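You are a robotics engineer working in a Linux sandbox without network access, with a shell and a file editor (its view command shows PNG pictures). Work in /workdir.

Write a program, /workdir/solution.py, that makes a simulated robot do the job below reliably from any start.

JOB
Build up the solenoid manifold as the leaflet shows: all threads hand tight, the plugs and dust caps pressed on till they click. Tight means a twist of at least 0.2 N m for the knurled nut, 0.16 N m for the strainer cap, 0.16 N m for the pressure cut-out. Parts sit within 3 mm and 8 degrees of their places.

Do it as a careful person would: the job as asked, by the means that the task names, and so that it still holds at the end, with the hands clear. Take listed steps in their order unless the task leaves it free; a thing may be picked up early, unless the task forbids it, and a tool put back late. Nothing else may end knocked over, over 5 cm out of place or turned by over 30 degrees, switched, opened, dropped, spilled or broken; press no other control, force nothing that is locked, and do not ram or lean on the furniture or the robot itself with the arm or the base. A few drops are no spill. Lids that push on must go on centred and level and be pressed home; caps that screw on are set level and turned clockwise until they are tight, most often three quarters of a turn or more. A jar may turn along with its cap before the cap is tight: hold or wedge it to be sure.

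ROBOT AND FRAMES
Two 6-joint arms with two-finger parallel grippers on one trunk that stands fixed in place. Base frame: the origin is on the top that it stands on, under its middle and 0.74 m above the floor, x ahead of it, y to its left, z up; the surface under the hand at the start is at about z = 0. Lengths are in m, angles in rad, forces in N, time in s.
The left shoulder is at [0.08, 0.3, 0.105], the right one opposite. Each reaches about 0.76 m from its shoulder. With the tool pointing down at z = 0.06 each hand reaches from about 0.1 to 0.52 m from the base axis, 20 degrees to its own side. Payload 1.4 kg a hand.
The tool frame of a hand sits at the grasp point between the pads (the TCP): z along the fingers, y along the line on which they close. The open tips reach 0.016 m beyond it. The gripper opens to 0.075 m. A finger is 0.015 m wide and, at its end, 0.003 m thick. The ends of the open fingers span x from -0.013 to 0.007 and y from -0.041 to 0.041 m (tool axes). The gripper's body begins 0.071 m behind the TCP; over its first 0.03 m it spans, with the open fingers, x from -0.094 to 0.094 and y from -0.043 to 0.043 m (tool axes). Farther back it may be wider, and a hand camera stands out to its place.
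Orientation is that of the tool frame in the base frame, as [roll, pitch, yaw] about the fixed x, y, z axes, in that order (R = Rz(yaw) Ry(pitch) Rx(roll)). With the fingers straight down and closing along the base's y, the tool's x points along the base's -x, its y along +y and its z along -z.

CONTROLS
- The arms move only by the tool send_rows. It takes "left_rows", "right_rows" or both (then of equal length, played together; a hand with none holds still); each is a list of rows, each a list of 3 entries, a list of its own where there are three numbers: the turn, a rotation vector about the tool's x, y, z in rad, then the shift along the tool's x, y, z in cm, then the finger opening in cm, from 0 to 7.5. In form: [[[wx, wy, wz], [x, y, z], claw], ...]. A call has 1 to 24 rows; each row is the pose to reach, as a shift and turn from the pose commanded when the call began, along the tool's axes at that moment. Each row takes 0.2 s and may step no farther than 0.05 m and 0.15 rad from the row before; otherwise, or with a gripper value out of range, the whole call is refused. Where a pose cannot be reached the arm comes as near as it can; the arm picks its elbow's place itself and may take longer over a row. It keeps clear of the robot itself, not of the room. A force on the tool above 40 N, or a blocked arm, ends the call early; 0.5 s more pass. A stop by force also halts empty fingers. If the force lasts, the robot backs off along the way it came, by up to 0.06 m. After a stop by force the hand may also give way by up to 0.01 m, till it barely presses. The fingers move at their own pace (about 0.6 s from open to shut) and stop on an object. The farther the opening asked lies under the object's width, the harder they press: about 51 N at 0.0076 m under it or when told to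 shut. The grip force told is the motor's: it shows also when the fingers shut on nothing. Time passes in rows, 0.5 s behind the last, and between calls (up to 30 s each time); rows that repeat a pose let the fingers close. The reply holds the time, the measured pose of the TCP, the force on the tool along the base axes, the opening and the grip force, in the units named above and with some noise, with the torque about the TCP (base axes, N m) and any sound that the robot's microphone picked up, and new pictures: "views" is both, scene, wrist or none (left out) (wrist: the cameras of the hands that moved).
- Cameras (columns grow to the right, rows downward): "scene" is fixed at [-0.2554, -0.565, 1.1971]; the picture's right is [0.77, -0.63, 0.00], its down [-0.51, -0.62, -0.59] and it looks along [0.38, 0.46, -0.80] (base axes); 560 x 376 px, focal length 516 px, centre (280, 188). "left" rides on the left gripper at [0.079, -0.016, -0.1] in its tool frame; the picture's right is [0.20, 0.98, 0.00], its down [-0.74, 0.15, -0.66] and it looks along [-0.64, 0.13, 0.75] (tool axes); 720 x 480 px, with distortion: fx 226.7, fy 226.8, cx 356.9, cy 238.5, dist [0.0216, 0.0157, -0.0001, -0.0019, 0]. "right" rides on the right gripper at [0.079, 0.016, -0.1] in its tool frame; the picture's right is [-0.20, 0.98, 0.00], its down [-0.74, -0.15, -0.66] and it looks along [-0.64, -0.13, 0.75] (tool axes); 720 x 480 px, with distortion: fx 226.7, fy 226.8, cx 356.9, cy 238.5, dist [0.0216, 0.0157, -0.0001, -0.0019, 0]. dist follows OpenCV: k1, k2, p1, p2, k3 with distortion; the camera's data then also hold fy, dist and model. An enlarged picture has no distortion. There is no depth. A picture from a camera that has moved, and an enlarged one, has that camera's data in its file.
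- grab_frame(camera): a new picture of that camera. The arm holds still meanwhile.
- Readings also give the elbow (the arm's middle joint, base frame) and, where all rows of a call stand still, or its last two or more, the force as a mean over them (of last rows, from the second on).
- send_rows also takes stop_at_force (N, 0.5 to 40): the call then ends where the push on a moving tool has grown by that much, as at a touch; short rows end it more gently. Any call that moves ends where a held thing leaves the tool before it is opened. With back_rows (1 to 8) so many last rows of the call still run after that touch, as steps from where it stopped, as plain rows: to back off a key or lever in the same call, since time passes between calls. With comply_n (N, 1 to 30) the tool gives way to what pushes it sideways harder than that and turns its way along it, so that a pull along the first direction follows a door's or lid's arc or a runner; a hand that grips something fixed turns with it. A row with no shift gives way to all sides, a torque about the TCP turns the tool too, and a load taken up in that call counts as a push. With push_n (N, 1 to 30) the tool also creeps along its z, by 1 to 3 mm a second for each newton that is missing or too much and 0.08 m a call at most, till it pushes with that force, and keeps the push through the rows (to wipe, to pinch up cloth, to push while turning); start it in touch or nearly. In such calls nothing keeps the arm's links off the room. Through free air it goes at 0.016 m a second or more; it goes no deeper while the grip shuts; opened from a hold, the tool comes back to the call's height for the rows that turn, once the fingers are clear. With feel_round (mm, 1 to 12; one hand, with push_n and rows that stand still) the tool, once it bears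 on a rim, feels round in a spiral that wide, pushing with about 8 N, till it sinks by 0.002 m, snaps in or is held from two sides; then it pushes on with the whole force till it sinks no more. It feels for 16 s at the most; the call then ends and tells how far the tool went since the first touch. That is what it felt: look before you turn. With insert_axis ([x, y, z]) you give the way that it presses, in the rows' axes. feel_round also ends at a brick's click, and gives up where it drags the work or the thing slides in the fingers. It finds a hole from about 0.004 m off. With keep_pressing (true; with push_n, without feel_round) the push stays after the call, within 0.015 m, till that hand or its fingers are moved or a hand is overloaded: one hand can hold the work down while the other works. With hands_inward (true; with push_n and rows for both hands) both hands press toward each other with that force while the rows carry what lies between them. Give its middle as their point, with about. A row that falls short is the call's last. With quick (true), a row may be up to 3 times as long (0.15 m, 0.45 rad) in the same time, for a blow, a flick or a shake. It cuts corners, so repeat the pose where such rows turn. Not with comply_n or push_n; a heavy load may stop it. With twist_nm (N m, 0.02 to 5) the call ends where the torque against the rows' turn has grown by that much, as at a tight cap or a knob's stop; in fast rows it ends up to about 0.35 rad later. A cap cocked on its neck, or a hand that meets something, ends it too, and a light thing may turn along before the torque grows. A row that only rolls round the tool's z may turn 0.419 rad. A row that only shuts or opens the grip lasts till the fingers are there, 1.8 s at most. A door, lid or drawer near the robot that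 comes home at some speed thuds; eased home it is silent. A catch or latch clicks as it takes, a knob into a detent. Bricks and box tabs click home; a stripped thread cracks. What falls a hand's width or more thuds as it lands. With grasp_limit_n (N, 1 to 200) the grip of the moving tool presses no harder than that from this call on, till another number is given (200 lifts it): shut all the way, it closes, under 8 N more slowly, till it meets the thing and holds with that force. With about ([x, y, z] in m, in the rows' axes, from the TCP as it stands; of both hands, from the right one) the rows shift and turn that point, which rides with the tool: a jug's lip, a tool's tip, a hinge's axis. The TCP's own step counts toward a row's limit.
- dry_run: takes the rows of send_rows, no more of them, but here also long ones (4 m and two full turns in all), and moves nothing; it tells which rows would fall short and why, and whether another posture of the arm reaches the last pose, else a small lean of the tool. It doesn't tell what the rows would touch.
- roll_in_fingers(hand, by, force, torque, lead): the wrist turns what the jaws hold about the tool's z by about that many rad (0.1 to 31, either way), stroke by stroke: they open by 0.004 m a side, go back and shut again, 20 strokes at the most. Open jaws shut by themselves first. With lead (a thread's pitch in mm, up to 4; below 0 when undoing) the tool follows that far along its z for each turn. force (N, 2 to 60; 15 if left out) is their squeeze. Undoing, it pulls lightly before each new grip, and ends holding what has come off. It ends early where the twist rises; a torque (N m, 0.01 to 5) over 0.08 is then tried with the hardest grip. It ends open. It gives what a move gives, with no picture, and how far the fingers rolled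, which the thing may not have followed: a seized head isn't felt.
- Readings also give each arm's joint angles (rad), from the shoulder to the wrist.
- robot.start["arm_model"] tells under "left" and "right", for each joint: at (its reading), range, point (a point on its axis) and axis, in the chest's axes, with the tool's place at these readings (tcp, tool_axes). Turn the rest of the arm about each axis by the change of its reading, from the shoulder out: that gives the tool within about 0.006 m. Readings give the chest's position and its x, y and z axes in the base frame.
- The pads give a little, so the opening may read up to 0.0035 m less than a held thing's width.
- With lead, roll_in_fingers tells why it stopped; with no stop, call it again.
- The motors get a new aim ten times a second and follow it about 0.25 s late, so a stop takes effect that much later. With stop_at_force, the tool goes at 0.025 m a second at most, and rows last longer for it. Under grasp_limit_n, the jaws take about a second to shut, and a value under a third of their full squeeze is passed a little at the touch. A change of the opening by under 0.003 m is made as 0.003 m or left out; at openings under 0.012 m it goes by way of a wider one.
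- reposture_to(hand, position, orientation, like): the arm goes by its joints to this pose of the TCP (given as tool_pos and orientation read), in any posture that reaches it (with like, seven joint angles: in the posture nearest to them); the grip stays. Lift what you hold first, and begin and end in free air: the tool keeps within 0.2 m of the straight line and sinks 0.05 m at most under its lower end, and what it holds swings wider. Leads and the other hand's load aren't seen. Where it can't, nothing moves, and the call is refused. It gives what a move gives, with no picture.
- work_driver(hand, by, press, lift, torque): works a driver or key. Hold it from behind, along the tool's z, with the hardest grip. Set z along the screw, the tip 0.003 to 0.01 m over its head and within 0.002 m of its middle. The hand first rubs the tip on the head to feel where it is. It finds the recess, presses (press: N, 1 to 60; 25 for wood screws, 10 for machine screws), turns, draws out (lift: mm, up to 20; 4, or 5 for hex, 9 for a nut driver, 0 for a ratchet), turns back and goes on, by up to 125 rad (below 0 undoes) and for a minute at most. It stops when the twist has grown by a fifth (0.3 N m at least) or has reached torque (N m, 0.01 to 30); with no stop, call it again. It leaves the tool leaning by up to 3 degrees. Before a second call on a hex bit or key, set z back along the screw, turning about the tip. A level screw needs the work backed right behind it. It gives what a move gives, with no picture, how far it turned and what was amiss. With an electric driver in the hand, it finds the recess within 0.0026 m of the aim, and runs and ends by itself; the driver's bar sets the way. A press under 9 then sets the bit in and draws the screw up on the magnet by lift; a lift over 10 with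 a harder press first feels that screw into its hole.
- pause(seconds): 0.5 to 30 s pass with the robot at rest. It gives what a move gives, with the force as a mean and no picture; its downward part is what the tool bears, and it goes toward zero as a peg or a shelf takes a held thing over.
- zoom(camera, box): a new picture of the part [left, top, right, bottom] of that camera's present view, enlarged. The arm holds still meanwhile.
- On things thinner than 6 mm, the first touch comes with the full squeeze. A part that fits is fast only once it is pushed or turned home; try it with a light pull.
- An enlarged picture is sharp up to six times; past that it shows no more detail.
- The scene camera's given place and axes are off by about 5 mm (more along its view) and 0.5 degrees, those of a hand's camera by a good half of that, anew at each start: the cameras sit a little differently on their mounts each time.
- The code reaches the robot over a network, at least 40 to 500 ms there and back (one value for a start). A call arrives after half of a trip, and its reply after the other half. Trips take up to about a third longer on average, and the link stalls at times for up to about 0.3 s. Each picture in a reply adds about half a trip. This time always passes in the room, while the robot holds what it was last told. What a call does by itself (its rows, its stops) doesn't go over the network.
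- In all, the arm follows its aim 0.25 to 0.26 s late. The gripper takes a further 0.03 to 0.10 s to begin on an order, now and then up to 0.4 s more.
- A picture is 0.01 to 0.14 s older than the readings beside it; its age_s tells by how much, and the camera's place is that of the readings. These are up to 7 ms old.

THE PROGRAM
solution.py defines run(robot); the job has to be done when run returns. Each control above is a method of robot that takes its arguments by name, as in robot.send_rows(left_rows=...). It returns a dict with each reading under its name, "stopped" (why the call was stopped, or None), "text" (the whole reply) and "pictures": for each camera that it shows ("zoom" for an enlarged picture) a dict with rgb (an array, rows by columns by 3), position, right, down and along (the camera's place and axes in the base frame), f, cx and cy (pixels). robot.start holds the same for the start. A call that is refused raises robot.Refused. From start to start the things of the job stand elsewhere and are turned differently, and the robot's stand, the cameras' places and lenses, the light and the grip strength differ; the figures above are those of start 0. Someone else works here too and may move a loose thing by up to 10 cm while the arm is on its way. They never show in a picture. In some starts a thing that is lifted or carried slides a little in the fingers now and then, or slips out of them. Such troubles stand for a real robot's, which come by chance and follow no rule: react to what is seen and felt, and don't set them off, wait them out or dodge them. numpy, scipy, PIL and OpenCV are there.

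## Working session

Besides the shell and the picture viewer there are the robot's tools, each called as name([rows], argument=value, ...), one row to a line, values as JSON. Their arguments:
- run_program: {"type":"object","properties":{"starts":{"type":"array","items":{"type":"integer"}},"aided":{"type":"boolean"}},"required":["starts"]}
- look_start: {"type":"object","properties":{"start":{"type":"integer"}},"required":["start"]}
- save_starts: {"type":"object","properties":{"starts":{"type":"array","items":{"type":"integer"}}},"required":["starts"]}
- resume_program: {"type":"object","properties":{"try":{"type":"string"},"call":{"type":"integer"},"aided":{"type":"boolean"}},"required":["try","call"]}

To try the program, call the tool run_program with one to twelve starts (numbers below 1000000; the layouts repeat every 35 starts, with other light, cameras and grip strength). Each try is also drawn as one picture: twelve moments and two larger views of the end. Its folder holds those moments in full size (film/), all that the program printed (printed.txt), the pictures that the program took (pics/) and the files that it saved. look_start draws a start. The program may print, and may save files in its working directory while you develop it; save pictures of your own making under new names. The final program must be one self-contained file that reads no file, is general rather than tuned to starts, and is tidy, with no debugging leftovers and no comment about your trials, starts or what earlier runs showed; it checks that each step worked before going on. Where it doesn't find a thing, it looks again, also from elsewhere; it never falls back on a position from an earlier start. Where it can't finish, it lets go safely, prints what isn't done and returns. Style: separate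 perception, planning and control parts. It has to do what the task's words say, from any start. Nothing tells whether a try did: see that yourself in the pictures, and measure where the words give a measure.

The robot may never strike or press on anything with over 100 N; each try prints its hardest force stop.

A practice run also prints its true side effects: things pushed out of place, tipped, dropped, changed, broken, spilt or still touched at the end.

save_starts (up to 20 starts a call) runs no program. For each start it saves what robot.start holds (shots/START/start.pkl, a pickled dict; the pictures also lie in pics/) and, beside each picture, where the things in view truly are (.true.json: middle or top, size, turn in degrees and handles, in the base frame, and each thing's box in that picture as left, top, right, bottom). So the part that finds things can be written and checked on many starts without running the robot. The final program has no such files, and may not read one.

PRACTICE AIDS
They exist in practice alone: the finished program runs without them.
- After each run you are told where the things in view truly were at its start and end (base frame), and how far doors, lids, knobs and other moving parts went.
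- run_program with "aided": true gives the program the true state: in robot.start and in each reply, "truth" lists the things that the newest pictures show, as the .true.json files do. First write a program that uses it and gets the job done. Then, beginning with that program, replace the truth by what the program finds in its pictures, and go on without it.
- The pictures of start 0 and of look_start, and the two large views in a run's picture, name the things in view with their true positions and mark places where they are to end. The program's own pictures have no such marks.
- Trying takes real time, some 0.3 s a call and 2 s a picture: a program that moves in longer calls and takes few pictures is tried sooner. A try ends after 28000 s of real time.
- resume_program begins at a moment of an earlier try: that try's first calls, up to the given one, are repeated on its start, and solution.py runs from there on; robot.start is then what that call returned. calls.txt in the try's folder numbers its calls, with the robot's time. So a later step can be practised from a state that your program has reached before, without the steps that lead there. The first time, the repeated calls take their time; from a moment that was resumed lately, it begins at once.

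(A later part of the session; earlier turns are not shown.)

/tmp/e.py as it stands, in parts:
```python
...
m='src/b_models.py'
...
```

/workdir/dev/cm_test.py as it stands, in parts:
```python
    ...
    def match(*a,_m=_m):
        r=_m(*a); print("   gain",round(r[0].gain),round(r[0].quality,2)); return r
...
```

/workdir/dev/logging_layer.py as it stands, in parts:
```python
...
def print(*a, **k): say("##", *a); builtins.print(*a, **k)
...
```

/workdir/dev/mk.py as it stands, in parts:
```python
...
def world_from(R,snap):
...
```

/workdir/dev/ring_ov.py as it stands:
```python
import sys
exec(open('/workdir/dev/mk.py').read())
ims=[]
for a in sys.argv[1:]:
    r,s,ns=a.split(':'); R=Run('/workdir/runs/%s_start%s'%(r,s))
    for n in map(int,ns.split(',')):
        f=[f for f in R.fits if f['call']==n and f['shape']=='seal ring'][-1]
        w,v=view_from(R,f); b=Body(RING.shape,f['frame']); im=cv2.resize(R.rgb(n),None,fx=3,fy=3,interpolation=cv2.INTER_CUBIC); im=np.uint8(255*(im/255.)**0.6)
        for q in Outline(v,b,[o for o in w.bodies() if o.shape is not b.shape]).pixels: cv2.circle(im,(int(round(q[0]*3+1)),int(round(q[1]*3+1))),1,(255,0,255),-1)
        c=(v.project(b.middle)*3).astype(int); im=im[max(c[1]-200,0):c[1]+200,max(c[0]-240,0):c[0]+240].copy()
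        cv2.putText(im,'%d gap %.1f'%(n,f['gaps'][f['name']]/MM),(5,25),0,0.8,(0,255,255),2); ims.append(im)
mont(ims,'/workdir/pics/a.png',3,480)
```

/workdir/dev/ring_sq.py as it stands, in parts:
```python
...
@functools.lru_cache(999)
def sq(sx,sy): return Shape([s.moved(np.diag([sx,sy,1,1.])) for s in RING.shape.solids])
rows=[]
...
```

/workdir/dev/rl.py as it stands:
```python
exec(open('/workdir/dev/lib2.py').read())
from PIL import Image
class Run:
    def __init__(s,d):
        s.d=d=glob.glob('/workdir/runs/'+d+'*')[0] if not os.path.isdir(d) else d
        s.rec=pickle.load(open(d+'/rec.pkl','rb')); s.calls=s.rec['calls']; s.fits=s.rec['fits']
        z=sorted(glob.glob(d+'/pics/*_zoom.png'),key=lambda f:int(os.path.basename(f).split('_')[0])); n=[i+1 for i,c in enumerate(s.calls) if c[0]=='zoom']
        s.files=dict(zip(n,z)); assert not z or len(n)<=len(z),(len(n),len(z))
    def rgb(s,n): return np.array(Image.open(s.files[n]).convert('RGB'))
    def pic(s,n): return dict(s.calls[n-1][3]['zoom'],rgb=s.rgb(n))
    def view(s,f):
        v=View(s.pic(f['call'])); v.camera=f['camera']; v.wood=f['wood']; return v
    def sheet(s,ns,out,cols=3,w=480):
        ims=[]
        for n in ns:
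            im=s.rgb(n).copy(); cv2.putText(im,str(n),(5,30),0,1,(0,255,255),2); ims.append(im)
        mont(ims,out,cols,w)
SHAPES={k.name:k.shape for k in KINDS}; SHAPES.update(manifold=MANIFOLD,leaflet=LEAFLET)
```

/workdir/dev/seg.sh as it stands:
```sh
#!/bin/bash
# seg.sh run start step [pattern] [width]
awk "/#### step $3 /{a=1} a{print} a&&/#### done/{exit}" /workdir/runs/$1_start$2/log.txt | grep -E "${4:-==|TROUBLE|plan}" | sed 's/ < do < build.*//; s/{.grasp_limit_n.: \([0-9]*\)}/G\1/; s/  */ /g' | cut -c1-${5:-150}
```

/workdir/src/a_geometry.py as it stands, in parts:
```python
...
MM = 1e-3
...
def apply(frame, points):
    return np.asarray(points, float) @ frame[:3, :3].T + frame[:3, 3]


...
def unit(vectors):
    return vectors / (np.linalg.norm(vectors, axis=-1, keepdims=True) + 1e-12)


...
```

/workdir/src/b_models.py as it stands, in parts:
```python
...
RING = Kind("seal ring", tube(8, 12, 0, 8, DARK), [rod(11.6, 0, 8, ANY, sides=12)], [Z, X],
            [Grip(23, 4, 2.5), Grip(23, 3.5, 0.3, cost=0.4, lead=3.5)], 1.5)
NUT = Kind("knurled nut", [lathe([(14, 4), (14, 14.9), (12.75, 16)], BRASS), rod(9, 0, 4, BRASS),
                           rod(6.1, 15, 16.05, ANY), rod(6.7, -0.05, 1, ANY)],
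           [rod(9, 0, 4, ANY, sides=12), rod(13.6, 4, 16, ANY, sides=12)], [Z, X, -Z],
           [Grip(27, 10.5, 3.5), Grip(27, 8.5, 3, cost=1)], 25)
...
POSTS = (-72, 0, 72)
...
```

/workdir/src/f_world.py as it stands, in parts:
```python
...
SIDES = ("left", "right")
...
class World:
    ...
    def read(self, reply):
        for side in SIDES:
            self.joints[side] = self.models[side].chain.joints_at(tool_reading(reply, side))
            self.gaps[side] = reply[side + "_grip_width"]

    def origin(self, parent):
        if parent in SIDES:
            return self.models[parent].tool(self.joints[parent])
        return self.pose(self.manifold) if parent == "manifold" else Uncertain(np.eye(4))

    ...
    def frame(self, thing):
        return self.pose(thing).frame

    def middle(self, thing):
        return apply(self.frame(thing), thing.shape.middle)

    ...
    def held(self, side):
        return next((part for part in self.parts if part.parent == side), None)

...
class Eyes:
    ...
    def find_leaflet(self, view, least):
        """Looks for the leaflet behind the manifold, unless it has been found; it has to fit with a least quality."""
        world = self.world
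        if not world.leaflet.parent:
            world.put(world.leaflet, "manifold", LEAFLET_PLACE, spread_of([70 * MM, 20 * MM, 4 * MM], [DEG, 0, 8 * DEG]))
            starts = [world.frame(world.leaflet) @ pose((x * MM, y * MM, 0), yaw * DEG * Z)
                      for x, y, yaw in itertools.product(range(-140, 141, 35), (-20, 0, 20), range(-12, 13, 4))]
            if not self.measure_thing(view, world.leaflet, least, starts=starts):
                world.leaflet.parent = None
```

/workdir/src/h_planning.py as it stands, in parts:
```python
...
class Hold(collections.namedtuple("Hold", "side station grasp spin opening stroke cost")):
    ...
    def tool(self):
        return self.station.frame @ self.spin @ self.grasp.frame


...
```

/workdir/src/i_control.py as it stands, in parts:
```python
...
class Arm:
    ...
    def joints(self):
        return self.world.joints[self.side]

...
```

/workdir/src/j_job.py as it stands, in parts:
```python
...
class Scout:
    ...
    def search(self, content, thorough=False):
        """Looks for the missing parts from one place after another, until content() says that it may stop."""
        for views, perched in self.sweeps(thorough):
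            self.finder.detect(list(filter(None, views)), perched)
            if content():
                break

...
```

```bash
cd /workdir && sed -i 's/(-20, 0, 20), range(-12, 13, 4))/(-20, 0, 20), range(-16, 17, 4))/' src/f_world.py && for s in 107:6 109:8 108:7 124:6; do echo "--- $s"; awk -v k=${s#*:} '$0 ~ "#### step "k" "{p=1} p&&/== fit_on/{q=1} q{print} q&&/TROUBLE/{exit}' runs/038_start${s%:*}/log.txt | grep -v "miss\|manifold\|zoom" | sed 's/ T \[.*//; s/send //' | cut -c1-90; done
```

```text
--- 107:6
== fit_on seal ring [369.3 292.9 118.2] 743s
[413 746s] l 4  gap 23.2 g 1.7 F [-1.6, -0.2, -0.8]
    AT hover  [ -0.8   0.3 111.2] tilt [-0.1 -0.5] turn -0.01
    fit left seal ring q0.76 n133 s21.7 | 4.0 0.3 -1.7 -0.0 -0.4 0.3
[415 748s] l 3  gap 23.2 g 1.4 F [-1.4, -0.1, -0.7]
[416 749s] l 3  gap 23.2 g 1.9 F [4.4, -1.1, 2.1]
[417 750s] l 3  gap 23.2 g 1.2 F [1.1, 0.3, 0.4]
[418 751s] l 3  gap 23.2 g 2.3 F [2.1, -0.1, 0.3]
[419 752s] l 3  gap 23.2 g 1.4 F [2.8, -0.6, 0.0]
    AT hover  [  0.4  -0.5 108.6] tilt [-0.1 -0.2] turn -0.00
[420 755s] l 7  gap 24.3 g 5.7 F [1.4, -0.2, 0.9]
    AT lower  [ 0.9  0.  98.9] tilt [ 0.  -0.3] turn 0.00
    fit left seal ring q0.65 n135 s7.2 | 4.4 0.6 -2.8 -0.1 -0.0 0.1
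[422 757s] l 3  gap 24.3 g 4.9 F [-0.4, -0.1, -0.3]
[423 758s] l 3  gap 24.3 g 5.6 F [-1.3, 0.0, -1.6]
[424 760s] l 3  gap 24.3 g 5.4 F [-1.5, 0.3, -0.7]
    AT hover  [ -0.1  -0.3 100.2] tilt [-0.  0.] turn 0.00
[425 762s] l 8  gap 24.3 g 4.7 F [1.8, -0.5, 3.3]
[426 764s] l 7  gap 24.3 g 3.2 F [0.4, 0.3, 6.0]
    AT caught [-0.9  0.4 85.3] tilt [ 0.1 -0.3] turn 0.00
[427 766s] l 10  gap 24.3 g 3.6 F [-0.7, 0.6, 1.4]
    AT stir  [-0.4  0.4 85.6] tilt [ 0.1 -0.2] turn 0.00
[428 768s] l 5  gap 24.3 g 3.8 F [0.2, -0.1, 5.2]
    AT caught [-0.9  0.9 84.1] tilt [ 0.1 -0.4] turn -0.00
[429 772s] l 16  gap 23.9 g 3.2 F [-1.6, -0.3, 0.8]
    AT stir  [-0.9  0.9 84.2] tilt [ 0.2 -0.3] turn -0.00
[430 774s] l 5  gap 23.9 g 3.2 F [0.4, 0.3, 4.1]
    AT caught [-0.4  0.9 83.8] tilt [ 0.2 -0.5] turn -0.00
[431 779s] l 22  gap 23.9 g 3.6 F [-2.8, 0.1, 0.5]
    AT stir  [-0.7  0.7 83.3] tilt [ 0.  -0.6] turn -0.00
[432 780s] l 5  gap 23.9 g 3.1 F [-0.8, -0.1, 2.7]
!! TROUBLE the seal ring catches on its seat < lower < fit_on < do < build < run < <module
--- 109:8
== fit_on seal ring [340.7 175.4 118.8] 888s
[516 890s] l 4  gap 21.5 g 3.9 F [1.8, -1.2, 0.5]
[517 892s] l 3  gap 21.5 g 3.9 F [-2.5, 0.7, -1.1]
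    AT hover  [ -0.2  -0.8 110.8] tilt [0.1 0.1] turn 0.00
    fit left seal ring q0.66 n144 s1.0 | -0.2 -0.1 0.7 0.1 -0.3 -0.1
[519 893s] l 3  gap 21.5 g 4.0 F [-0.9, 0.5, 0.5]
[520 895s] l 3  gap 21.5 g 4.4 F [0.0, 0.7, 0.4]
    AT hover  [ -0.    0.3 108.1] tilt [0.1 0.2] turn 0.00
[521 897s] l 7  gap 23.1 g 5.6 F [1.0, 1.1, 0.5]
    AT lower  [ 1.3 -0.8 95.8] tilt [-0.1  0.6] turn -0.00
    fit left seal ring q0.35 n163 s3.0 | 3.0 0.3 -4.4 -0.1 -0.1 -0.1
    fit left seal ring q0.52 n167 s4.2 | -0.1 0.8 0.7 0.7 3.4 -0.0
[523 899s] l 5  gap 23.4 g 5.9 F [2.5, -0.4, 1.8]
[524 900s] l 3  gap 23.4 g 5.5 F [0.3, 0.1, 0.2]
[525 902s] l 3  gap 23.4 g 5.6 F [0.0, 0.9, -0.3]
[526 903s] l 3  gap 23.4 g 5.6 F [0.8, 0.2, -0.7]
[527 904s] l 3  gap 23.4 g 5.7 F [-1.1, 0.5, -0.5]
    AT hover  [-0.2 -1.3 98.9] tilt [0.1 0.3] turn -0.00
[528 906s] l 8  gap 23.1 g 4.0 F [1.2, 0.2, 2.0]
    AT caught [-0.5 -2.1 91.9] tilt [0. 0.] turn -0.00
[529 909s] l 9  gap 23.1 g 4.5 F [-3.0, 0.1, 0.5]
    AT stir  [-0.7 -2.  92. ] tilt [0.1 0.1] turn -0.00
[530 910s] l 4  gap 23.1 g 3.8 F [0.3, -0.3, 2.3]
    AT caught [-0.5 -2.1 91.9] tilt [0.1 0.1] turn -0.00
[531 914s] l 16  gap 23.1 g 4.1 F [-2.6, 1.5, 0.2]
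    AT stir  [-0.8 -2.  92. ] tilt [ 0.3 -0. ] turn 0.00
[532 915s] l 4  gap 23.1 g 3.9 F [-0.8, -0.4, 2.8]
    AT caught [-0.7 -2.  91.8] tilt [ 0.3 -0. ] turn 0.00
[533 920s] l 22  gap 23.1 g 4.3 F [-3.4, 2.0, -0.7]
    AT stir  [-0.7 -2.  91.7] tilt [ 0.2 -0. ] turn -0.00
[534 922s] l 4  gap 23.1 g 4.4 F [-0.3, -1.0, 2.0]
!! TROUBLE the seal ring catches on its seat < lower < fit_on < do < build < run < <module
--- 108:7
== fit_on seal ring [341.3 215.5 118.4] 857s
[505 860s] l 4  gap 20.6 g 4.4 F [-1.6, 1.3, -1.1]
    AT hover  [ -0.3  -0.8 110.9] tilt [ 0.1 -0.1] turn 0.00
    fit left seal ring q0.66 n136 s0.6 | -1.7 -0.2 2.6 -0.0 -0.6 -0.1
[507 862s] l 3  gap 20.6 g 4.5 F [-1.0, 1.1, 0.2]
[508 863s] l 3  gap 20.6 g 4.5 F [-1.6, 0.5, 0.0]
[509 864s] l 3  gap 20.6 g 4.9 F [-2.5, 1.2, -1.0]
    AT hover  [  0.4  -0.1 107.9] tilt [0.  0.3] turn 0.00
[510 867s] l 7  gap 22.9 g 6.0 F [3.5, -0.3, 1.6]
    AT lower  [ 0.7  0.9 99.4] tilt [0.  0.2] turn 0.00
    fit left seal ring q0.50 n145 s2.0 | 1.7 0.4 -2.2 0.0 0.3 0.1
    fit left seal ring q0.62 n144 s2.4 | -2.0 0.6 2.9 0.8 5.6 -0.1
!! TROUBLE the seal ring has shifted between the fingers < fit_on < do < build < run < <mo
--- 124:6
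== fit_on seal ring [364.2 320.8 120.8] 750s
[388 754s] l 4  gap 22.1 g 2.4 F [-2.0, 0.4, -1.8]
    AT hover  [  0.4   0.5 112. ] tilt [-0.  -0.1] turn 0.00
    fit left seal ring q0.69 n155 s1.1 | 0.0 -0.1 0.3 0.1 -0.5 -0.3
[390 756s] l 4  gap 22.1 g 2.7 F [-0.1, 0.4, 1.0]
[391 757s] l 3  gap 22.1 g 2.7 F [0.2, 0.1, 1.0]
[392 759s] l 3  gap 22.1 g 2.4 F [-0.9, -0.5, -0.6]
[393 760s] l 3  gap 22.1 g 1.9 F [-2.7, -0.4, -1.0]
    AT hover  [ -0.1  -0.1 107.5] tilt [-0.1  0. ] turn 0.00
[394 763s] l 6  gap 23.8 g 6.5 F [-3.9, -0.1, -1.5]
    AT lower  [-0.4  0.6 99.9] tilt [0.2 0.1] turn 0.00
    fit left seal ring q0.53 n166 s2.6 | 1.5 0.3 -2.6 -0.0 0.6 -0.1
    fit left seal ring q0.73 n152 s2.2 | -0.5 0.8 0.0 1.0 5.0 -0.1
[396 765s] l 4  gap 23.8 g 5.9 F [1.6, -0.9, 1.6]
[397 766s] l 3  gap 23.8 g 6.2 F [1.9, 0.2, 1.2]
[398 768s] l 3  gap 23.8 g 5.8 F [-1.3, -0.3, 0.3]
[399 769s] l 3  gap 23.8 g 6.3 F [-3.5, -0.1, -1.2]
[400 771s] l 3  gap 23.8 g 5.7 F [-3.2, -0.1, -0.4]
    AT hover  [ 0.1 -1.2 99.4] tilt [-0.4  0.6] turn -0.00
[401 773s] l 8  gap 23.2 g 1.1 F [1.0, 0.3, 2.6]
[402 775s] l 7  gap 23.2 g 1.1 F [0.4, -0.2, 2.3]
[403 777s] l 7  gap 21.9 g 6.4 F [0.7, 0.2, 5.0]
    AT caught [-0.6  5.7 72.1] tilt [ 0.1 -1.7] turn -0.01
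[404 780s] l 10  gap 21.9 g 5.8 F [0.7, -0.7, 1.7]
    AT stir  [-0.7  5.7 72.4] tilt [ 0.1 -1.7] turn -0.01
[405 782s] l 4  gap 21.9 g 6.3 F [1.1, 0.0, 5.0]
    AT caught [-0.7  5.7 72.1] tilt [ 0.1 -1.7] turn -0.01
[406 786s] l 16  gap 21.9 g 6.0 F [-1.6, -0.5, 1.0]
    AT stir  [-0.5  5.7 72.2] tilt [ 0.2 -1.6] turn -0.01
[407 787s] l 4  gap 21.9 g 6.1 F [1.9, 0.1, 3.3]
    AT caught [-0.5  5.7 72. ] tilt [ 0.3 -1.8] turn -0.00
[408 792s] l 22  gap 21.9 g 5.9 F [-2.2, -0.9, 1.3]
    AT stir  [-0.5  5.7 71.7] tilt [ 0.2 -1.8] turn -0.01
[409 794s] l 4  gap 21.9 g 5.9 F [-0.6, -0.4, 3.6]
!! TROUBLE the seal ring catches on its seat < lower < fit_on < do < build < run < <module
```

```bash
cd /workdir && cat > dev/ring_xy.py <<'P'
import sys
exec(open('/workdir/dev/mk.py').read())
def tr(c):
    T=c[2].get('truth'); return (T['things'] if isinstance(T,dict) else T) or []
np.set_printoptions(precision=1,suppress=True,linewidth=200)
for kind,key in ((RING,'ring'),(NUT,'nut')):
 for r in sys.argv[1:]:
  rows=[]
  for d in sorted(glob.glob('/workdir/runs/%s_*'%r)):
    R=Run(d); nuts=np.array([t['centre'] for c in R.calls for t in tr(c) if 'nut' in t['name'] and abs(t['centre'][2]-0.104)<0.0006 and t['tilt']==0])
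    if not len(nuts): continue
    sn=[s for s in R.rec['snaps'] if any(t[1] in SIDES and t[0]==kind.name for t in s['things'])]
    for s,s2 in zip(sn,sn[1:]):
        g=lambda s:next(t for t in s['things'] if t[1] in SIDES)
        if not(g(s)[2][2,3]>0.108 and 0.09<g(s2)[2][2,3]<0.107 and s2['call']-s['call']<9): continue
        side=g(s)[1]; w=world_from(R,s2); p=w.held(side); w.joints[side]=s['joints'][side]; c=w.middle(p); tool=w.origin(side).frame
        post=min((apply(w.frame(w.manifold),np.array([x,0,0])*MM) for x in POSTS),key=lambda q:np.linalg.norm(q-c))
        T=[t for t in tr(R.calls[s['call']-1]) if key in t['name'] and t['centre'][2]>0.108]; m=np.linalg.norm((nuts-post)[:,:2],axis=1)<0.025
        if not T or not m.any(): continue
        e=(np.array(T[0]['centre'])-nuts[m].mean(0)*(1,1,0))-(c-post); ex=unit(tool[:3,0]*(1,1,0)); ey=unit(tool[:3,1]*(1,1,0))
        rows.append([e@ex/MM,e@ey/MM,e[2]/MM,s['gaps'][side]/MM,(s2['gaps'][side]-s['gaps'][side])/MM,R.calls[s['call']-2][2].get(side+'_finger_force',0),T[0]['tilt'],int(d.split('start')[1]),s['call']])
  rows=np.array(rows); print(key,r,len(rows),'ex ey ez gap dgap g tilt',rows.mean(0)[:7],'sd',rows.std(0)[:7])
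  if r=='038' and key=='ring': print(rows)
P
python3 dev/ring_xy.py 027 033 038
```

```text
ring 027 39 ex ey ez gap dgap g tilt [ 0.9  0.   2.  22.   1.2  3.   1.1] sd [1.2 0.5 1.2 0.6 0.9 1.3 0.7]
ring 033 42 ex ey ez gap dgap g tilt [ 0.9 -0.   1.9 22.5  1.1  2.2  9.8] sd [ 1.3  0.5  1.6  0.9  0.7  0.9 37.4]
ring 038 38 ex ey ez gap dgap g tilt [-0.4 -0.   0.3 22.4  1.3  2.8  6.9] sd [ 1.   0.6  1.1  1.1  0.8  1.4 28.3]
[[ -0.6  -0.1  -0.3  23.6   0.    1.1   2.  105.  469. ]
 [ -0.7   0.6  -0.3  20.8   2.    4.7   2.  105.  501. ]
 [  0.1  -1.3  -0.3  20.8   2.    4.3   2.  105.  531. ]
 [ -1.5   0.3   0.1  23.4   1.1   2.5   2.  106.  401. ]
 [ -0.5  -1.    0.6  20.5   2.9   4.9   5.  106.  432. ]
 [ -0.3  -1.1  -0.1  23.4   0.7   2.    2.  106.  471. ]
 [ -1.1  -0.7   1.5  23.2   1.1   1.7   2.  107.  414. ]
 [ -1.6  -0.1  -0.5  23.2   0.7   1.7   1.  107.  470. ]
 [ -0.9   0.1  -0.7  23.2   0.7   1.7   2.  107.  502. ]
 [ -0.7  -0.3  -0.   22.8   1.5   2.8 179.  107.  722. ]
 [ -0.3  -0.5   0.6  23.4   0.    5.6   7.  109.  447. ]
 [ -0.9   0.5  -0.2  23.4   0.7   2.3   1.  109.  481. ]
 [ -0.3  -0.2   0.2  21.5   1.6   3.9   2.  109.  518. ]
 [  1.4   0.    1.7  23.1   0.    4.3   3.  109.  546. ]
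 [ -0.8  -0.4  -0.1  20.5   3.1   4.9   4.  110.  417. ]
 [ -0.1   0.7   1.1  22.3   1.8   2.5   5.  110.  450. ]
 [ -1.9   0.1  -0.8  22.3   0.6   2.4   3.  110.  482. ]
 [  0.3   0.2   0.7  23.7   0.8   1.2   0.  111.  403. ]
 [ -1.2   0.3   0.3  20.7   2.3   3.4   2.  111.  459. ]
 [ -0.1  -0.1   0.5  23.2   1.4   1.6   2.  111.  493. ]
 [ -0.1   0.3   0.2  23.7   0.5   1.6   1.  112.  451. ]
 [ -1.4   0.1  -0.4  23.    1.4   2.2   2.  112.  508. ]
 [ -1.1   0.4  -1.2  23.7   0.9   1.6   1.  112.  550. ]
 [ -0.4   0.3  -0.5  20.5   2.4   3.4   3.  113.  428. ]
 [  0.4  -0.2   1.   22.3   2.2   3.    3.  113.  464. ]
 [ -0.9   0.3  -0.9  22.3   2.2   2.7   2.  113.  520. ]
 [ -1.1   0.   -0.5  20.5   2.3   3.9   2.  114.  347. ]
 [  0.1   1.2   0.2  23.2   1.1   2.    2.  114.  384. ]
 [ -0.4   0.5   0.6  23.2   0.4   1.2   1.  114.  441. ]
 [  0.   -0.    0.4  22.6   0.4   1.3   2.  122.  374. ]
 [ -0.6   0.3   0.4  22.2   0.8   1.3   0.  122.  413. ]
 [ -0.7   0.5   0.1  22.2   2.    3.4   3.  122.  490. ]
 [  0.2  -0.4   1.1  24.2   0.    6.1   1.  122.  625. ]
 [ -0.4  -0.5   0.1  22.1   1.7   2.4   2.  124.  389. ]
 [  4.8  -1.2   5.8  21.9   0.    5.3   5.  124.  420. ]
 [ -0.5  -0.9  -0.   21.9   1.1   1.7   1.  124.  450. ]
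 [ -0.4  -0.   -0.2  22.7   1.3   1.4   2.  124.  502. ]
 [ -0.4   0.2   0.1  20.8   2.2   3.    2.  124.  533. ]]
nut 027 30 ex ey ez gap dgap g tilt [-0.9 -0.2 -0.8 26.8 -0.1 22.6  1.1] sd [0.8 0.4 0.9 0.2 0.1 1.7 0.8]
nut 033 35 ex ey ez gap dgap g tilt [ 0.1 -0.3  0.4 26.9 -0.1 22.6  1.1] sd [0.7 0.4 0.6 0.2 0.1 1.5 0.4]
nut 038 33 ex ey ez gap dgap g tilt [-0.  -0.2  0.3 26.9 -0.1 22.5  1.1] sd [0.6 0.4 0.5 0.2 0.2 1.8 0.4]
```

```bash
cd /workdir && cat > dev/ring_slip.py <<'P'
import sys,re,glob,collections
import numpy as np
rows=[]; other=collections.Counter(); og=collections.Counter()
for r in sys.argv[1:]:
  for d in sorted(glob.glob('/workdir/runs/%s_*'%r)):
    cur=None; ph=''; kind=''
    for l in open(d+'/log.txt'):
        m=re.match(r'== (\w+) ([a-z\- ]+)',l)
        if m:
            ph,kind=m[1],m[2].strip()
            if ph in('grasp','looks_seated','inspect'): cur=None
            if ph=='grasp': og[kind]+=1
        m=re.search(r"send (\w) (\d+) .*gap ([\d.]+) g ([\d.]+)",l)
        if m and kind=='seal ring':
            if ph=='grasp' and re.search(r"limit_n': [13]\.5",l): cur=dict(d=d[14:],gaps=[],g=[],ev=[]); rows.append(cur)
            elif cur is not None and 'left the tool' not in l: cur['gaps'].append(float(m[3])); cur['g'].append(float(m[4]))
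        if l.startswith('!! TROUBLE'):
            if cur is not None: cur['ev'].append((ph,'left' if 'left the tool' in l else 'catch' if 'catches' in l else 'shift' if 'shifted' in l else 'other',cur['g'][-1:],len(cur['g'])))
            elif 'left the tool' in l: other[kind]+=1; print('other',d[14:],kind,ph)
rows=[r for r in rows if r['gaps']]
for lo,hi in((0,21),(21,22),(22,22.7),(22.7,23.3),(23.3,25)):
    R=[r for r in rows if lo<r['gaps'][0]<=hi]; print(lo,hi,len(R),'g %.1f'%np.mean([r['g'][0] for r in R]),dict(collections.Counter(r['ev'][0][:2] for r in R if r['ev'])))
for r in rows:
    if any(e[1]=='left' for e in r['ev']): print(r['d'],r['gaps'][:3],r['ev'])
print(other,og)
P
python3 dev/ring_slip.py 027 033 034 037 038
```

```text
other 027_start0 seal ring fit_on
other 027_start13 strainer cap grasp
other 027_start13 knurled nut carry
other 027_start4 pressure cut-out carry
other 027_start4 red coil grasp
other 027_start4 red coil grasp
other 027_start7 knurled nut grasp
other 033_start15 knurled nut grasp
other 033_start48 red coil carry
other 033_start48 knurled nut carry
other 038_start113 pressure cut-out grasp
0 21 137 g 4.5 {('fit_on', 'catch'): 4, ('fit_on', 'other'): 1, ('carry', 'left'): 1, ('fit_on', 'shift'): 1}
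21 22 62 g 3.5 {('fit_on', 'other'): 1, ('fit_on', 'catch'): 2, ('fit_on', 'left'): 1, ('fit_on', 'shift'): 1}
22 22.7 132 g 2.4 {('fit_on', 'other'): 1, ('fit_on', 'catch'): 4}
22.7 23.3 77 g 1.8 {('fit_on', 'catch'): 2}
23.3 25 49 g 2.2 {('fit_on', 'left'): 1}
033_start15 [0.0, 74.4] [('carry', 'left', [], 0)]
033_start43 [0.0, 0.0, 75.0] [('carry', 'left', [], 0)]
037_start40 [21.5, 21.5, 21.5] [('fit_on', 'left', [3.1], 18)]
037_start43 [1.0, 75.0] [('carry', 'left', [], 0)]
038_start107 [0.0, 74.9, 74.9] [('carry', 'left', [], 0)]
038_start109 [23.4, 23.4, 23.4] [('fit_on', 'left', [1.8], 7)]
038_start112 [0.0, 74.7] [('carry', 'left', [], 0)]
038_start122 [22.2, 22.2, 22.2] [('fit_on', 'catch', [2.4], 19), ('fit_on', 'left', [2.4], 19)]
Counter({'knurled nut': 4, 'red coil': 3, 'pressure cut-out': 2, 'seal ring': 1, 'strainer cap': 1}) Counter({'coil plug': 342, 'seal ring': 301, 'knurled nut': 175, 'pressure cut-out': 112, 'red coil': 53, 'mesh strainer': 48, 'strainer cap': 45, 'green coil': 44, 'red dust cap': 43, 'blue dust cap': 41, 'blue coil': 38})
```

```bash
cd /workdir && dev/seg.sh 038 122 8 | grep -v "inspect\|== carry" | cut -c1-150 | head -70; echo; dev/seg.sh 038 109 6 | grep -v "inspect\|== carry" | cut -c1-150
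```

```text
 plan seal ring cpu 1.7 l(0.448 0.306) t0 o9 c1.4 | l(0.228 0.003) t0 o9 c0.6 | r(0.228 0.003) t0 o9 c0.6 | r(0.344 -0.178) t0 o4 c1.0
 plan seal ring cpu 1.4 l(0.449 0.306) t0 o9 c0.7 | l(0.228 0.003) t0 o9 c0.6 | r(0.228 0.003) t0 o9 c0.6 | r(0.344 -0.178) t0 o4 c1.0
== grasp seal ring [448.8 306.1 4. ] 723s
!! TROUBLE stopped in row 4 (left hand): the held thing left the tool; the commanded pose is now the measured o < send < follow < glide < rise < bring
== search {} ['seal ring']
== searched; missing []
 plan seal ring cpu 1.5 l(0.453 0.308) t0 o9 c1.2 | l(0.228 0.003) t0 o9 c0.6 | r(0.228 0.003) t0 o9 c0.6 | r(0.344 -0.178) t0 o4 c1.0
 plan seal ring cpu 1.4 l(0.451 0.308) t0 o9 c0.7 | l(0.228 0.003) t0 o9 c0.6 | r(0.228 0.003) t0 o9 c0.6 | r(0.344 -0.178) t0 o4 c1.0
== grasp seal ring [451.2 308.4 4. ] 749s
 plan seal ring cpu 1.4 l(0.228 0.004) t0 o9 c0.6 | r(0.228 0.002) t0 o9 c0.6 | r(0.343 -0.179) t0 o4 c1.0
== set_down seal ring [228.7 4.9 51.8] 769s
 plan seal ring cpu 0.5 r(0.228 0.003) t0 o9 c1.4 | r(0.344 -0.178) t0 o4 c1.0
 plan seal ring cpu 0.4 r(0.229 0.003) t0 o9 c0.7 | r(0.344 -0.178) t0 o4 c1.0
== grasp seal ring [228.9 2.7 4. ] 789s
 plan seal ring cpu 0.1 r(0.344 -0.178) t0 o4 c1.0
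== fit_on seal ring [ 342.1 -176.7 117. ] 811s
!! TROUBLE the seal ring catches on its seat < lower < fit_on
!! TROUBLE stopped in row 5 (right hand): the held thing left the tool; the commanded pose is now the measured < send < follow < glide < rise < fit_on
== clear seal ring [ 350.3 -176.5 120.9] 849s
== search {} ['seal ring']
== searched; missing ['seal ring']
== looks_seated seal ring [ 344.1 -178.4 93.1] 973s
 plan seal ring cpu 0.4 r(0.344 -0.178) t0 o4 c1.0
== grasp seal ring [ 344.4 -178. 92.7] 981s
!! TROUBLE a pose is out of reach < joints_for < grasp < bring
== looks_seated seal ring [ 344.4 -178. 92.7] 981s
 plan seal ring cpu 0.5 r(0.344 -0.178) t0 o4 c1.2
== grasp seal ring [ 344.5 -177.9 92.7] 983s
!! TROUBLE a pose is out of reach < joints_for < grasp < bring
== looks_seated seal ring [ 344.5 -177.9 92.7] 983s
 plan seal ring cpu 0.5 r(0.344 -0.178) t0 o4 c1.1
== grasp seal ring [ 344.5 -177.9 92.8] 988s
!! TROUBLE a pose is out of reach < joints_for < grasp < bring
== looks_seated seal ring [ 344.5 -177.9 92.8] 988s
 plan seal ring cpu 0.5 r(0.344 -0.178) t0 o4 c1.2
== grasp seal ring [ 344.5 -177.9 92.7] 993s
!! TROUBLE a pose is out of reach < joints_for < grasp < bring
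== looks_seated seal ring [ 344.5 -177.9 92.7] 993s
 plan seal ring cpu 0.4 r(0.344 -0.178) t0 o4 c1.1
== grasp seal ring [ 344.5 -177.9 92.7] 998s
!! TROUBLE a pose is out of reach < joints_for < grasp < bring
== looks_seated seal ring [ 344.5 -177.9 92.7] 998s
 plan seal ring cpu 0.5 r(0.343 -0.179) t-7 o4 c1.8
== grasp seal ring [ 344.6 -177.8 92.7] 1003s
!! TROUBLE a pose is out of reach < joints_for < grasp < bring
== looks_seated seal ring [ 344.6 -177.8 92.7] 1003s
 plan seal ring cpu 0.6 r(0.343 -0.179) t-7 o4 c1.7
== grasp seal ring [ 344.5 -177.9 92.7] 1008s
!! TROUBLE a pose is out of reach < joints_for < grasp < bring
== looks_seated seal ring [ 344.5 -177.9 92.7] 1008s
 plan seal ring cpu 0.5 r(0.343 -0.178) t-7 o4 c1.8
== grasp seal ring [ 344.6 -177.8 92.7] 1013s
!! TROUBLE a pose is out of reach < joints_for < grasp < bring
== looks_seated seal ring [ 344.6 -177.8 92.7] 1013s
 plan seal ring cpu 0.6 r(0.343 -0.178) t-7 o4 c1.8
== grasp seal ring [ 344.6 -177.8 92.7] 1018s
!! TROUBLE a pose is out of reach < joints_for < grasp < bring
== looks_seated seal ring [ 344.6 -177.8 92.7] 1018s
 plan seal ring cpu 0.6 r(0.341 -0.176) t0 o4 c2.0
== grasp seal ring [ 344.6 -177.8 92.6] 1024s
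!! TROUBLE a pose is out of reach < joints_for < grasp < bring
== looks_seated seal ring [ 344.6 -177.8 92.6] 1024s
 plan seal ring cpu 0.6 r(0.341 -0.176) t0 o4 c1.9
== grasp seal ring [ 344.6 -177.8 92.6] 1029s
!! TROUBLE a pose is out of reach < joints_for < grasp < bring
== looks_seated seal ring [ 344.6 -177.8 92.6] 1029s
 plan seal ring cpu 0.6 r(0.341 -0.180) t-15 o4 c2.3
== grasp seal ring [ 344.6 -177.8 92.6] 1034s
 plan seal ring cpu 0.1 r(0.341 -0.180) t-14 o4 c2.3
== fit_on seal ring [ 343.5 -178.8 118.5] 1051s

 plan seal ring cpu 0.2 l(0.207 0.480) t0 o9 c1.3 | l(0.360 0.317) t0 o4 c1.0
 plan seal ring cpu 0.2 l(0.209 0.479) t0 o9 c0.7 | l(0.360 0.317) t0 o4 c1.0
== grasp seal ring [208.5 479.1 4. ] 589s
 plan seal ring cpu 0.1 l(0.360 0.317) t0 o4 c1.0
== fit_on seal ring [359.1 319. 119.1] 607s
!! TROUBLE stopped in row 7 (left hand): the held thing left the tool; the commanded pose is now the measured o < send < follow < glide < lower < fit_
== search {} ['seal ring']
== searched; missing ['seal ring']
== looks_seated seal ring [360.1 317.1 94.1] 749s
 plan seal ring cpu 0.4 l(0.360 0.317) t0 o4 c1.0
== grasp seal ring [360.4 316.9 94. ] 757s
 plan seal ring cpu 0.1 l(0.360 0.317) t0 o4 c0.9
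 plan seal ring cpu 0.1 l(0.359 0.317) t-5 o4 c1.0
== fit_on seal ring [360.3 316.9 119.1] 779s
== looks_seated seal ring [360.2 317.1 52.1] 804s
```

```bash
cd /workdir && grep -n "SEATED seal ring False" runs/038_start{122,109,107}/log.txt | awk 'NR==1||NR>11' | cut -c1-260; for s in 122 109; do awk '/zoom/{z=$1} /SEATED seal ring False/{print z}' runs/038_start$s/log.txt | head -2; done; awk '/#### step 8 /{p=1} p&&/== fit_on/{q=1} q{print} q&&/== clear/{exit}' runs/038_start122/log.txt | grep -v "miss\|manifold\|zoom" | sed 's/ T \[.*//; s/send //' | cut -c1-90
```

```text
runs/038_start122/log.txt:1299:  SEATED seal ring False [72.1 -0.7 88.9] [-15.5  -4.2   0. ] sd 0.4 TRUTH seal ring [0.344, -0.179, 0.093] y9.0 t15 [0.086, 0.101]
runs/038_start122/log.txt:1409:  SEATED seal ring False [71.9 -0.6 88.8] [-16.3  -4.1  -0. ] sd 0.2 TRUTH seal ring [0.344, -0.179, 0.093] y9.0 t15 [0.086, 0.101]
runs/038_start109/log.txt:921:  SEATED seal ring False [-72.   -0.1  90. ] [-4.5  2.8 -0. ] sd 0.5 TRUTH seal ring [0.359, 0.315, 0.093] y-99.0 t15 [0.085, 0.101]
[588]
[590]
[428]
== fit_on seal ring [ 342.1 -176.7  117. ] 811s
[488 813s] r 4  gap 22.2 g 3.6 F [-2.0, 0.9, -0.6]
[489 815s] r 4  gap 22.2 g 3.4 F [-2.2, 0.0, -0.7]
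    AT hover  [ -0.2  -0.1 111. ] tilt [0.1 0.4] turn 0.00
    fit right seal ring q0.75 n153 s4.6 | -0.3 0.2 -0.3 0.4 -0.7 -0.0
[491 816s] r 3  gap 22.2 g 3.4 F [0.2, -0.2, 0.2]
[492 818s] r 3  gap 22.2 g 3.3 F [-1.6, 0.0, 0.3]
[493 819s] r 3  gap 22.2 g 3.4 F [-1.9, -0.7, -1.4]
    AT hover  [  0.2  -0.4 108. ] tilt [0.1 0.2] turn -0.00
[494 821s] r 7  gap 24.2 g 6.0 F [-4.6, -1.2, -2.3]
    AT lower  [ 0.4 -0.8 97.5] tilt [-0.3  0.3] turn 0.00
    fit right seal ring q0.45 n174 s4.2 | 3.0 -0.4 -4.1 0.1 0.1 -0.1
    fit right seal ring q0.68 n167 s4.1 | -0.2 -0.8 0.6 -0.9 5.7 -0.1
[496 824s] r 5  gap 24.2 g 5.8 F [1.1, 1.8, 0.3]
[497 825s] r 3  gap 24.2 g 5.7 F [1.7, 0.2, 0.2]
[498 826s] r 3  gap 24.2 g 5.9 F [-0.4, -0.5, 0.2]
[499 827s] r 3  gap 24.2 g 6.2 F [0.6, 1.2, 0.0]
[500 828s] r 3  gap 24.2 g 6.0 F [-2.2, -0.1, -1.6]
    AT hover  [-0.2 -1.1 99.4] tilt [-0.1  0.2] turn -0.00
[501 831s] r 8  gap 24.2 g 2.8 F [-0.8, 0.9, 2.4]
    AT caught [ 0.4 -1.1 92.5] tilt [ 0.2 -0.4] turn -0.00
[502 833s] r 9  gap 24.2 g 2.5 F [-2.0, -0.5, 0.0]
    AT stir  [ 0.1 -1.3 92.6] tilt [ 0.2 -0.4] turn -0.00
[503 835s] r 4  gap 24.2 g 2.9 F [0.0, 0.5, 2.7]
    AT caught [ 0.5 -1.1 92.5] tilt [ 0.2 -0.4] turn -0.00
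[504 838s] r 16  gap 24.2 g 2.9 F [-1.7, -0.1, 1.6]
    AT stir  [ 0.  -1.2 92.6] tilt [ 0.2 -0.4] turn 0.00
[505 840s] r 4  gap 24.2 g 2.3 F [1.1, 0.4, 2.4]
    AT caught [ 0.  -1.2 92.4] tilt [ 0.2 -0.4] turn 0.00
[506 845s] r 22  gap 24.2 g 2.6 F [-2.2, -1.4, -1.0]
    AT stir  [ 0.1 -1.2 92.3] tilt [ 0.  -0.3] turn 0.00
[507 846s] r 4  gap 24.2 g 2.4 F [-1.2, -1.4, 0.4]
!! TROUBLE the seal ring catches on its seat < lower < fit_on < do < build < run < <module
[508 849s] r 5  gap 0.0 g 20.7 F [-0.5, 0.0, 0.5]
!! TROUBLE stopped in row 5 (right hand): the held thing left the tool; the commanded pose
== clear seal ring [ 350.3 -176.5  120.9] 849s
```

```bash
cd /workdir && python3 dev/ring_ov.py 038:122:495,588,590 038:109:428,522 038:107:421
```

```text
(no output)
```

View /workdir/pics/a.png

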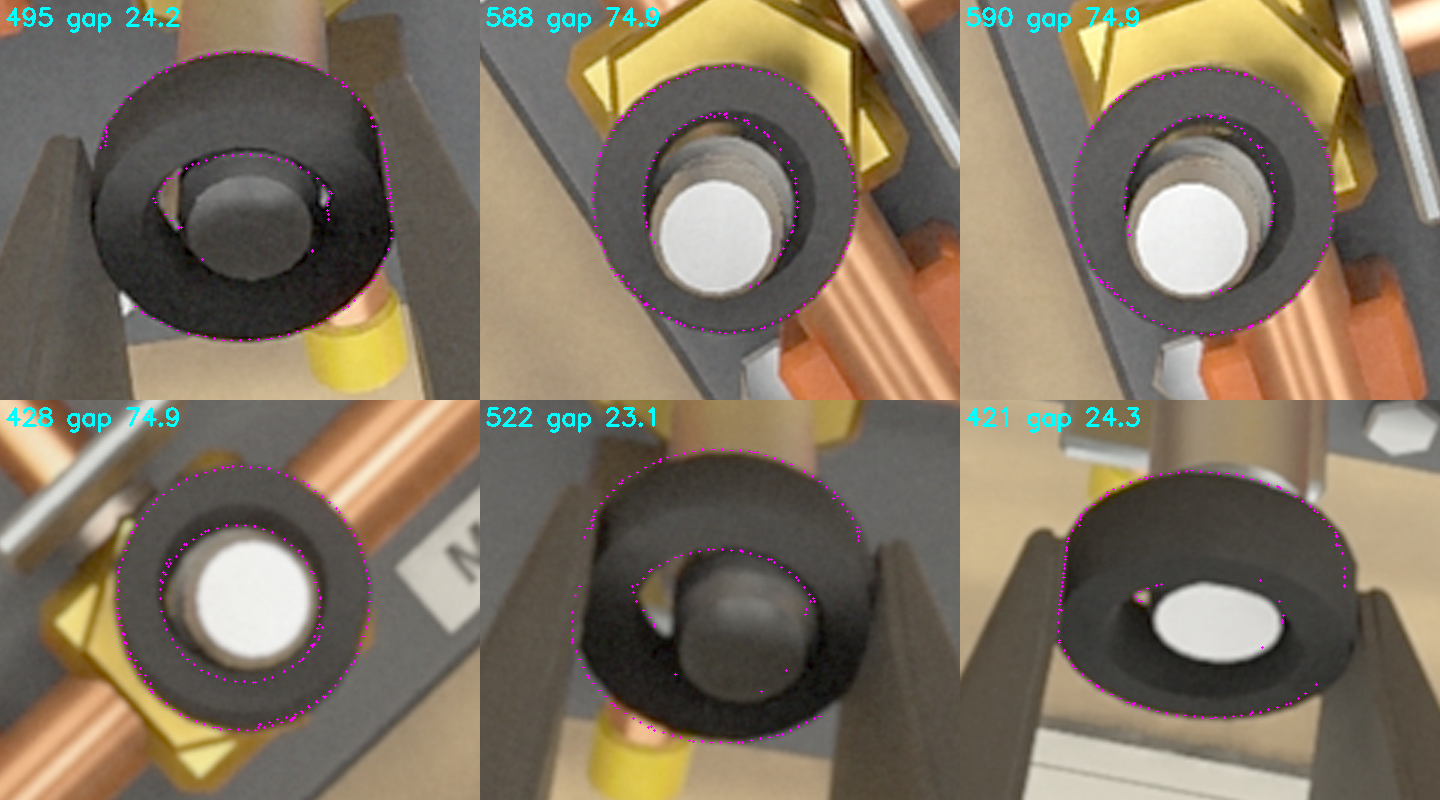

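```bash
cd /workdir && sed -i 's/np.diag(\[sx,sy,1,1.\])/np.diag([sx,sy,sx,1.])/; s/for kx,ky in .*:$/for kx,ky in ((0,0),(-0.25,0.5),(-0.25,0.65),(-0.35,0.7),(-0.45,0.75),(-0.45,0.9)):/' dev/ring_sq.py && python3 dev/ring_sq.py; dev/seg.sh 038 124 14 | grep -v "inspect\|== carry" | cut -c1-150 | head -24;  dev/seg.sh 038 124 16 | grep -v "inspect\|== carry" | cut -c1-150 | awk 'NR<10||NR>66'
```

```text
20 22 28 q [0.68 0.75 0.77 0.76 0.75 0.77] dz [-6.17 -1.45 -0.61  0.65  1.96  2.71] sd [1.01 1.6  1.59 1.76 1.95 1.87]
22 22.8 22 q [0.78 0.81 0.8  0.81 0.8  0.8 ] dz [-6.12 -3.01 -2.43 -1.75 -1.04 -0.48] sd [0.81 0.93 0.94 1.   1.07 1.07]
22.8 23.4 10 q [0.73 0.72 0.71 0.71 0.71 0.71] dz [-2.34 -0.49 -0.25  0.24  0.61  1.11] sd [1.19 1.27 1.28 1.3  1.45 1.22]
23.4 25 13 q [0.69 0.68 0.7  0.69 0.69 0.69] dz [-1.09 -0.85 -0.72 -0.69 -0.62 -0.58] sd [0.79 0.74 0.69 0.75 0.86 0.86]
 plan knurled nut cpu 0.2 l(0.080 -0.023) t0 o9 c1.7 | l(0.335 0.180) t0 o4 c1.2 s2.7
 plan knurled nut cpu 0.1 l(0.080 -0.028) t0 o5 c1.3 | l(0.335 0.180) t0 o4 c1.3 s2.7
== grasp knurled nut [ 79.8 -28.4 8. ] 1805s
!! TROUBLE the arm fell short < send < follow < glide < settle < grasp < bring
 plan knurled nut cpu 0.1 l(0.080 -0.028) t0 o5 c1.1 | l(0.335 0.180) t0 o4 c1.3 s2.7
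 plan knurled nut cpu 0.1 l(0.081 -0.028) t0 o9 c1.2 | l(0.335 0.180) t0 o4 c1.3 s2.7
== grasp knurled nut [ 80.6 -27.8 8. ] 1812s
!! TROUBLE the arm fell short < send < follow < glide < settle < grasp < bring
 plan knurled nut cpu 0.4 l(0.080 -0.027) t0 o5 c2.0 | l(0.335 0.180) t0 o4 c1.3 s2.7
 plan knurled nut cpu 0.3 l(0.080 -0.026) t0 o3 c2.0 | l(0.335 0.180) t0 o4 c1.3 s2.7
== grasp knurled nut [ 80.1 -26.1 8. ] 1823s
!! TROUBLE the arm fell short < send < follow < glide < settle < grasp < bring
 plan knurled nut cpu 0.4 l(0.080 -0.025) t0 o3 c1.9 | l(0.335 0.180) t0 o4 c1.3 s2.7
 plan knurled nut cpu 0.4 l(0.081 -0.025) t0 o3 c2.0 | l(0.335 0.180) t0 o4 c1.3 s2.7
== grasp knurled nut [ 80.6 -25.2 8. ] 1831s
!! TROUBLE the arm fell short < send < follow < glide < settle < grasp < bring
 plan knurled nut cpu 0.4 l(0.082 -0.025) t7 o9 c1.1 | l(0.334 0.181) t7 o4 c2.6 s1.0
 plan knurled nut cpu 0.5 l(0.084 -0.027) t0 o5 c2.2 | l(0.335 0.180) t0 o4 c1.3 s2.7
== grasp knurled nut [ 83.7 -27. 8. ] 1851s
!! TROUBLE the arm fell short < send < travel < grasp < bring
 plan knurled nut cpu 0.3 l(0.084 -0.027) t0 o5 c1.5 | l(0.335 0.180) t0 o4 c1.3 s2.7
 plan knurled nut cpu 0.4 l(0.082 -0.026) t0 o3 c2.0 | l(0.335 0.180) t0 o4 c1.3 s2.7
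== grasp knurled nut [ 81.8 -26.2 8. ] 1864s
!! TROUBLE the arm fell short < send < travel < grasp < bring
 plan coil plug cpu 2.6 r(0.418 -0.131) t-7 o9 c1.4 | r(0.409 -0.102) t-7 o9 c0.7 | r(0.417 -0.113) t37 o9 c1.3 | r(0.186 0.121) t-52 o9 c1.3 | l(0.19
 plan coil plug cpu 2.4 r(0.421 -0.132) t-7 o9 c0.8 | r(0.409 -0.102) t-7 o9 c0.6 | r(0.417 -0.113) t37 o9 c1.3 | r(0.186 0.121) t-52 o9 c1.3 | l(0.19
== grasp coil plug [ 427.8 -128.1 12.5] 2294s
!! TROUBLE the fingers do not get down beside the coil plug < grasp < bring
 plan coil plug cpu 2.6 r(0.419 -0.133) t-7 o9 c0.8 | r(0.409 -0.102) t-7 o9 c0.6 | r(0.417 -0.113) t37 o9 c1.3 | r(0.186 0.121) t-52 o9 c1.3 | l(0.19
 plan coil plug cpu 2.6 r(0.420 -0.134) t-7 o9 c0.7 | r(0.409 -0.102) t-7 o9 c0.6 | r(0.417 -0.113) t37 o9 c1.3 | r(0.186 0.121) t-52 o9 c1.3 | l(0.19
== grasp coil plug [ 426.9 -130. 12.5] 2320s
!! TROUBLE the fingers do not get down beside the coil plug < grasp < bring
 plan coil plug cpu 2.5 r(0.429 -0.133) t0 o9 c1.4 | r(0.417 -0.107) t0 o9 c0.7 | r(0.417 -0.113) t37 o9 c1.3 | r(0.186 0.121) t-52 o9 c1.3 | l(0.193 
== grasp coil plug [ 425. -127.3 12.5] 2722s
!! TROUBLE the fingers do not get down beside the coil plug < grasp < bring
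 plan coil plug cpu 2.4 r(0.425 -0.127) t-30 o9 c1.2 | r(0.417 -0.102) t-30 o9 c1.2 | r(0.412 -0.092) t37 o9 c1.4 | r(0.186 0.121) t-52 o9 c1.3 | l(0.
 plan coil plug cpu 2.4 r(0.426 -0.128) t-30 o9 c1.3 | r(0.417 -0.102) t-30 o9 c1.2 | r(0.412 -0.092) t37 o9 c1.4 | r(0.186 0.121) t-52 o9 c1.3 | l(0.
== grasp coil plug [ 426.1 -128.4 12.5] 2749s
 plan coil plug cpu 2.3 r(0.397 -0.082) t-29 o9 c0.7 | r(0.401 -0.091) t37 o9 c1.3 | r(0.186 0.121) t-52 o9 c1.3 | l(0.193 0.129) t0 o9 c0.3 | l(0.310
== set_down coil plug [403.7 -79.4 63.6] 2781s
 plan coil plug cpu 2.2 r(0.401 -0.091) t37 o9 c2.0 | r(0.186 0.121) t-52 o9 c1.3 | l(0.193 0.129) t0 o9 c0.3 | l(0.310 0.257) t0 o4 c0.9
 plan coil plug cpu 2.3 r(0.405 -0.084) t37 o9 c1.5 | r(0.186 0.121) t-52 o9 c1.3 | l(0.193 0.129) t0 o9 c0.3 | l(0.310 0.257) t0 o4 c0.9
== grasp coil plug [401.2 -74. 12.5] 2798s
!! TROUBLE the fingers do not get down beside the coil plug < grasp < bring
 plan coil plug cpu 2.4 r(0.405 -0.083) t37 o9 c1.3 | r(0.186 0.121) t-52 o9 c1.3 | l(0.193 0.129) t0 o9 c0.3 | l(0.310 0.257) t0 o4 c0.9
 plan coil plug cpu 2.2 r(0.406 -0.085) t37 o9 c1.3 | r(0.186 0.121) t-52 o9 c1.3 | l(0.193 0.129) t0 o9 c0.3 | l(0.310 0.257) t0 o4 c0.9
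== grasp coil plug [401.5 -74.8 12.5] 2824s
 plan coil plug cpu 2.3 r(0.186 0.119) t-52 o9 c1.0 | l(0.193 0.129) t0 o9 c0.3 | l(0.310 0.257) t0 o4 c0.9
== set_down coil plug [193.3 132.3 71.2] 2860s
 plan coil plug cpu 0.0 l(0.193 0.129) t0 o9 c1.1 | l(0.310 0.257) t0 o4 c0.9
 plan coil plug cpu 0.0 l(0.193 0.132) t-7 o9 c0.5 | l(0.310 0.257) t0 o4 c0.9
== grasp coil plug [188.2 132.9 17.7] 2882s
 plan coil plug cpu 0.0 l(0.310 0.257) t0 o4 c0.9
== fit_on coil plug [303. 258.7 114.5] 2904s
== looks_seated coil plug [303.4 258.6 87. ] 2926s
```

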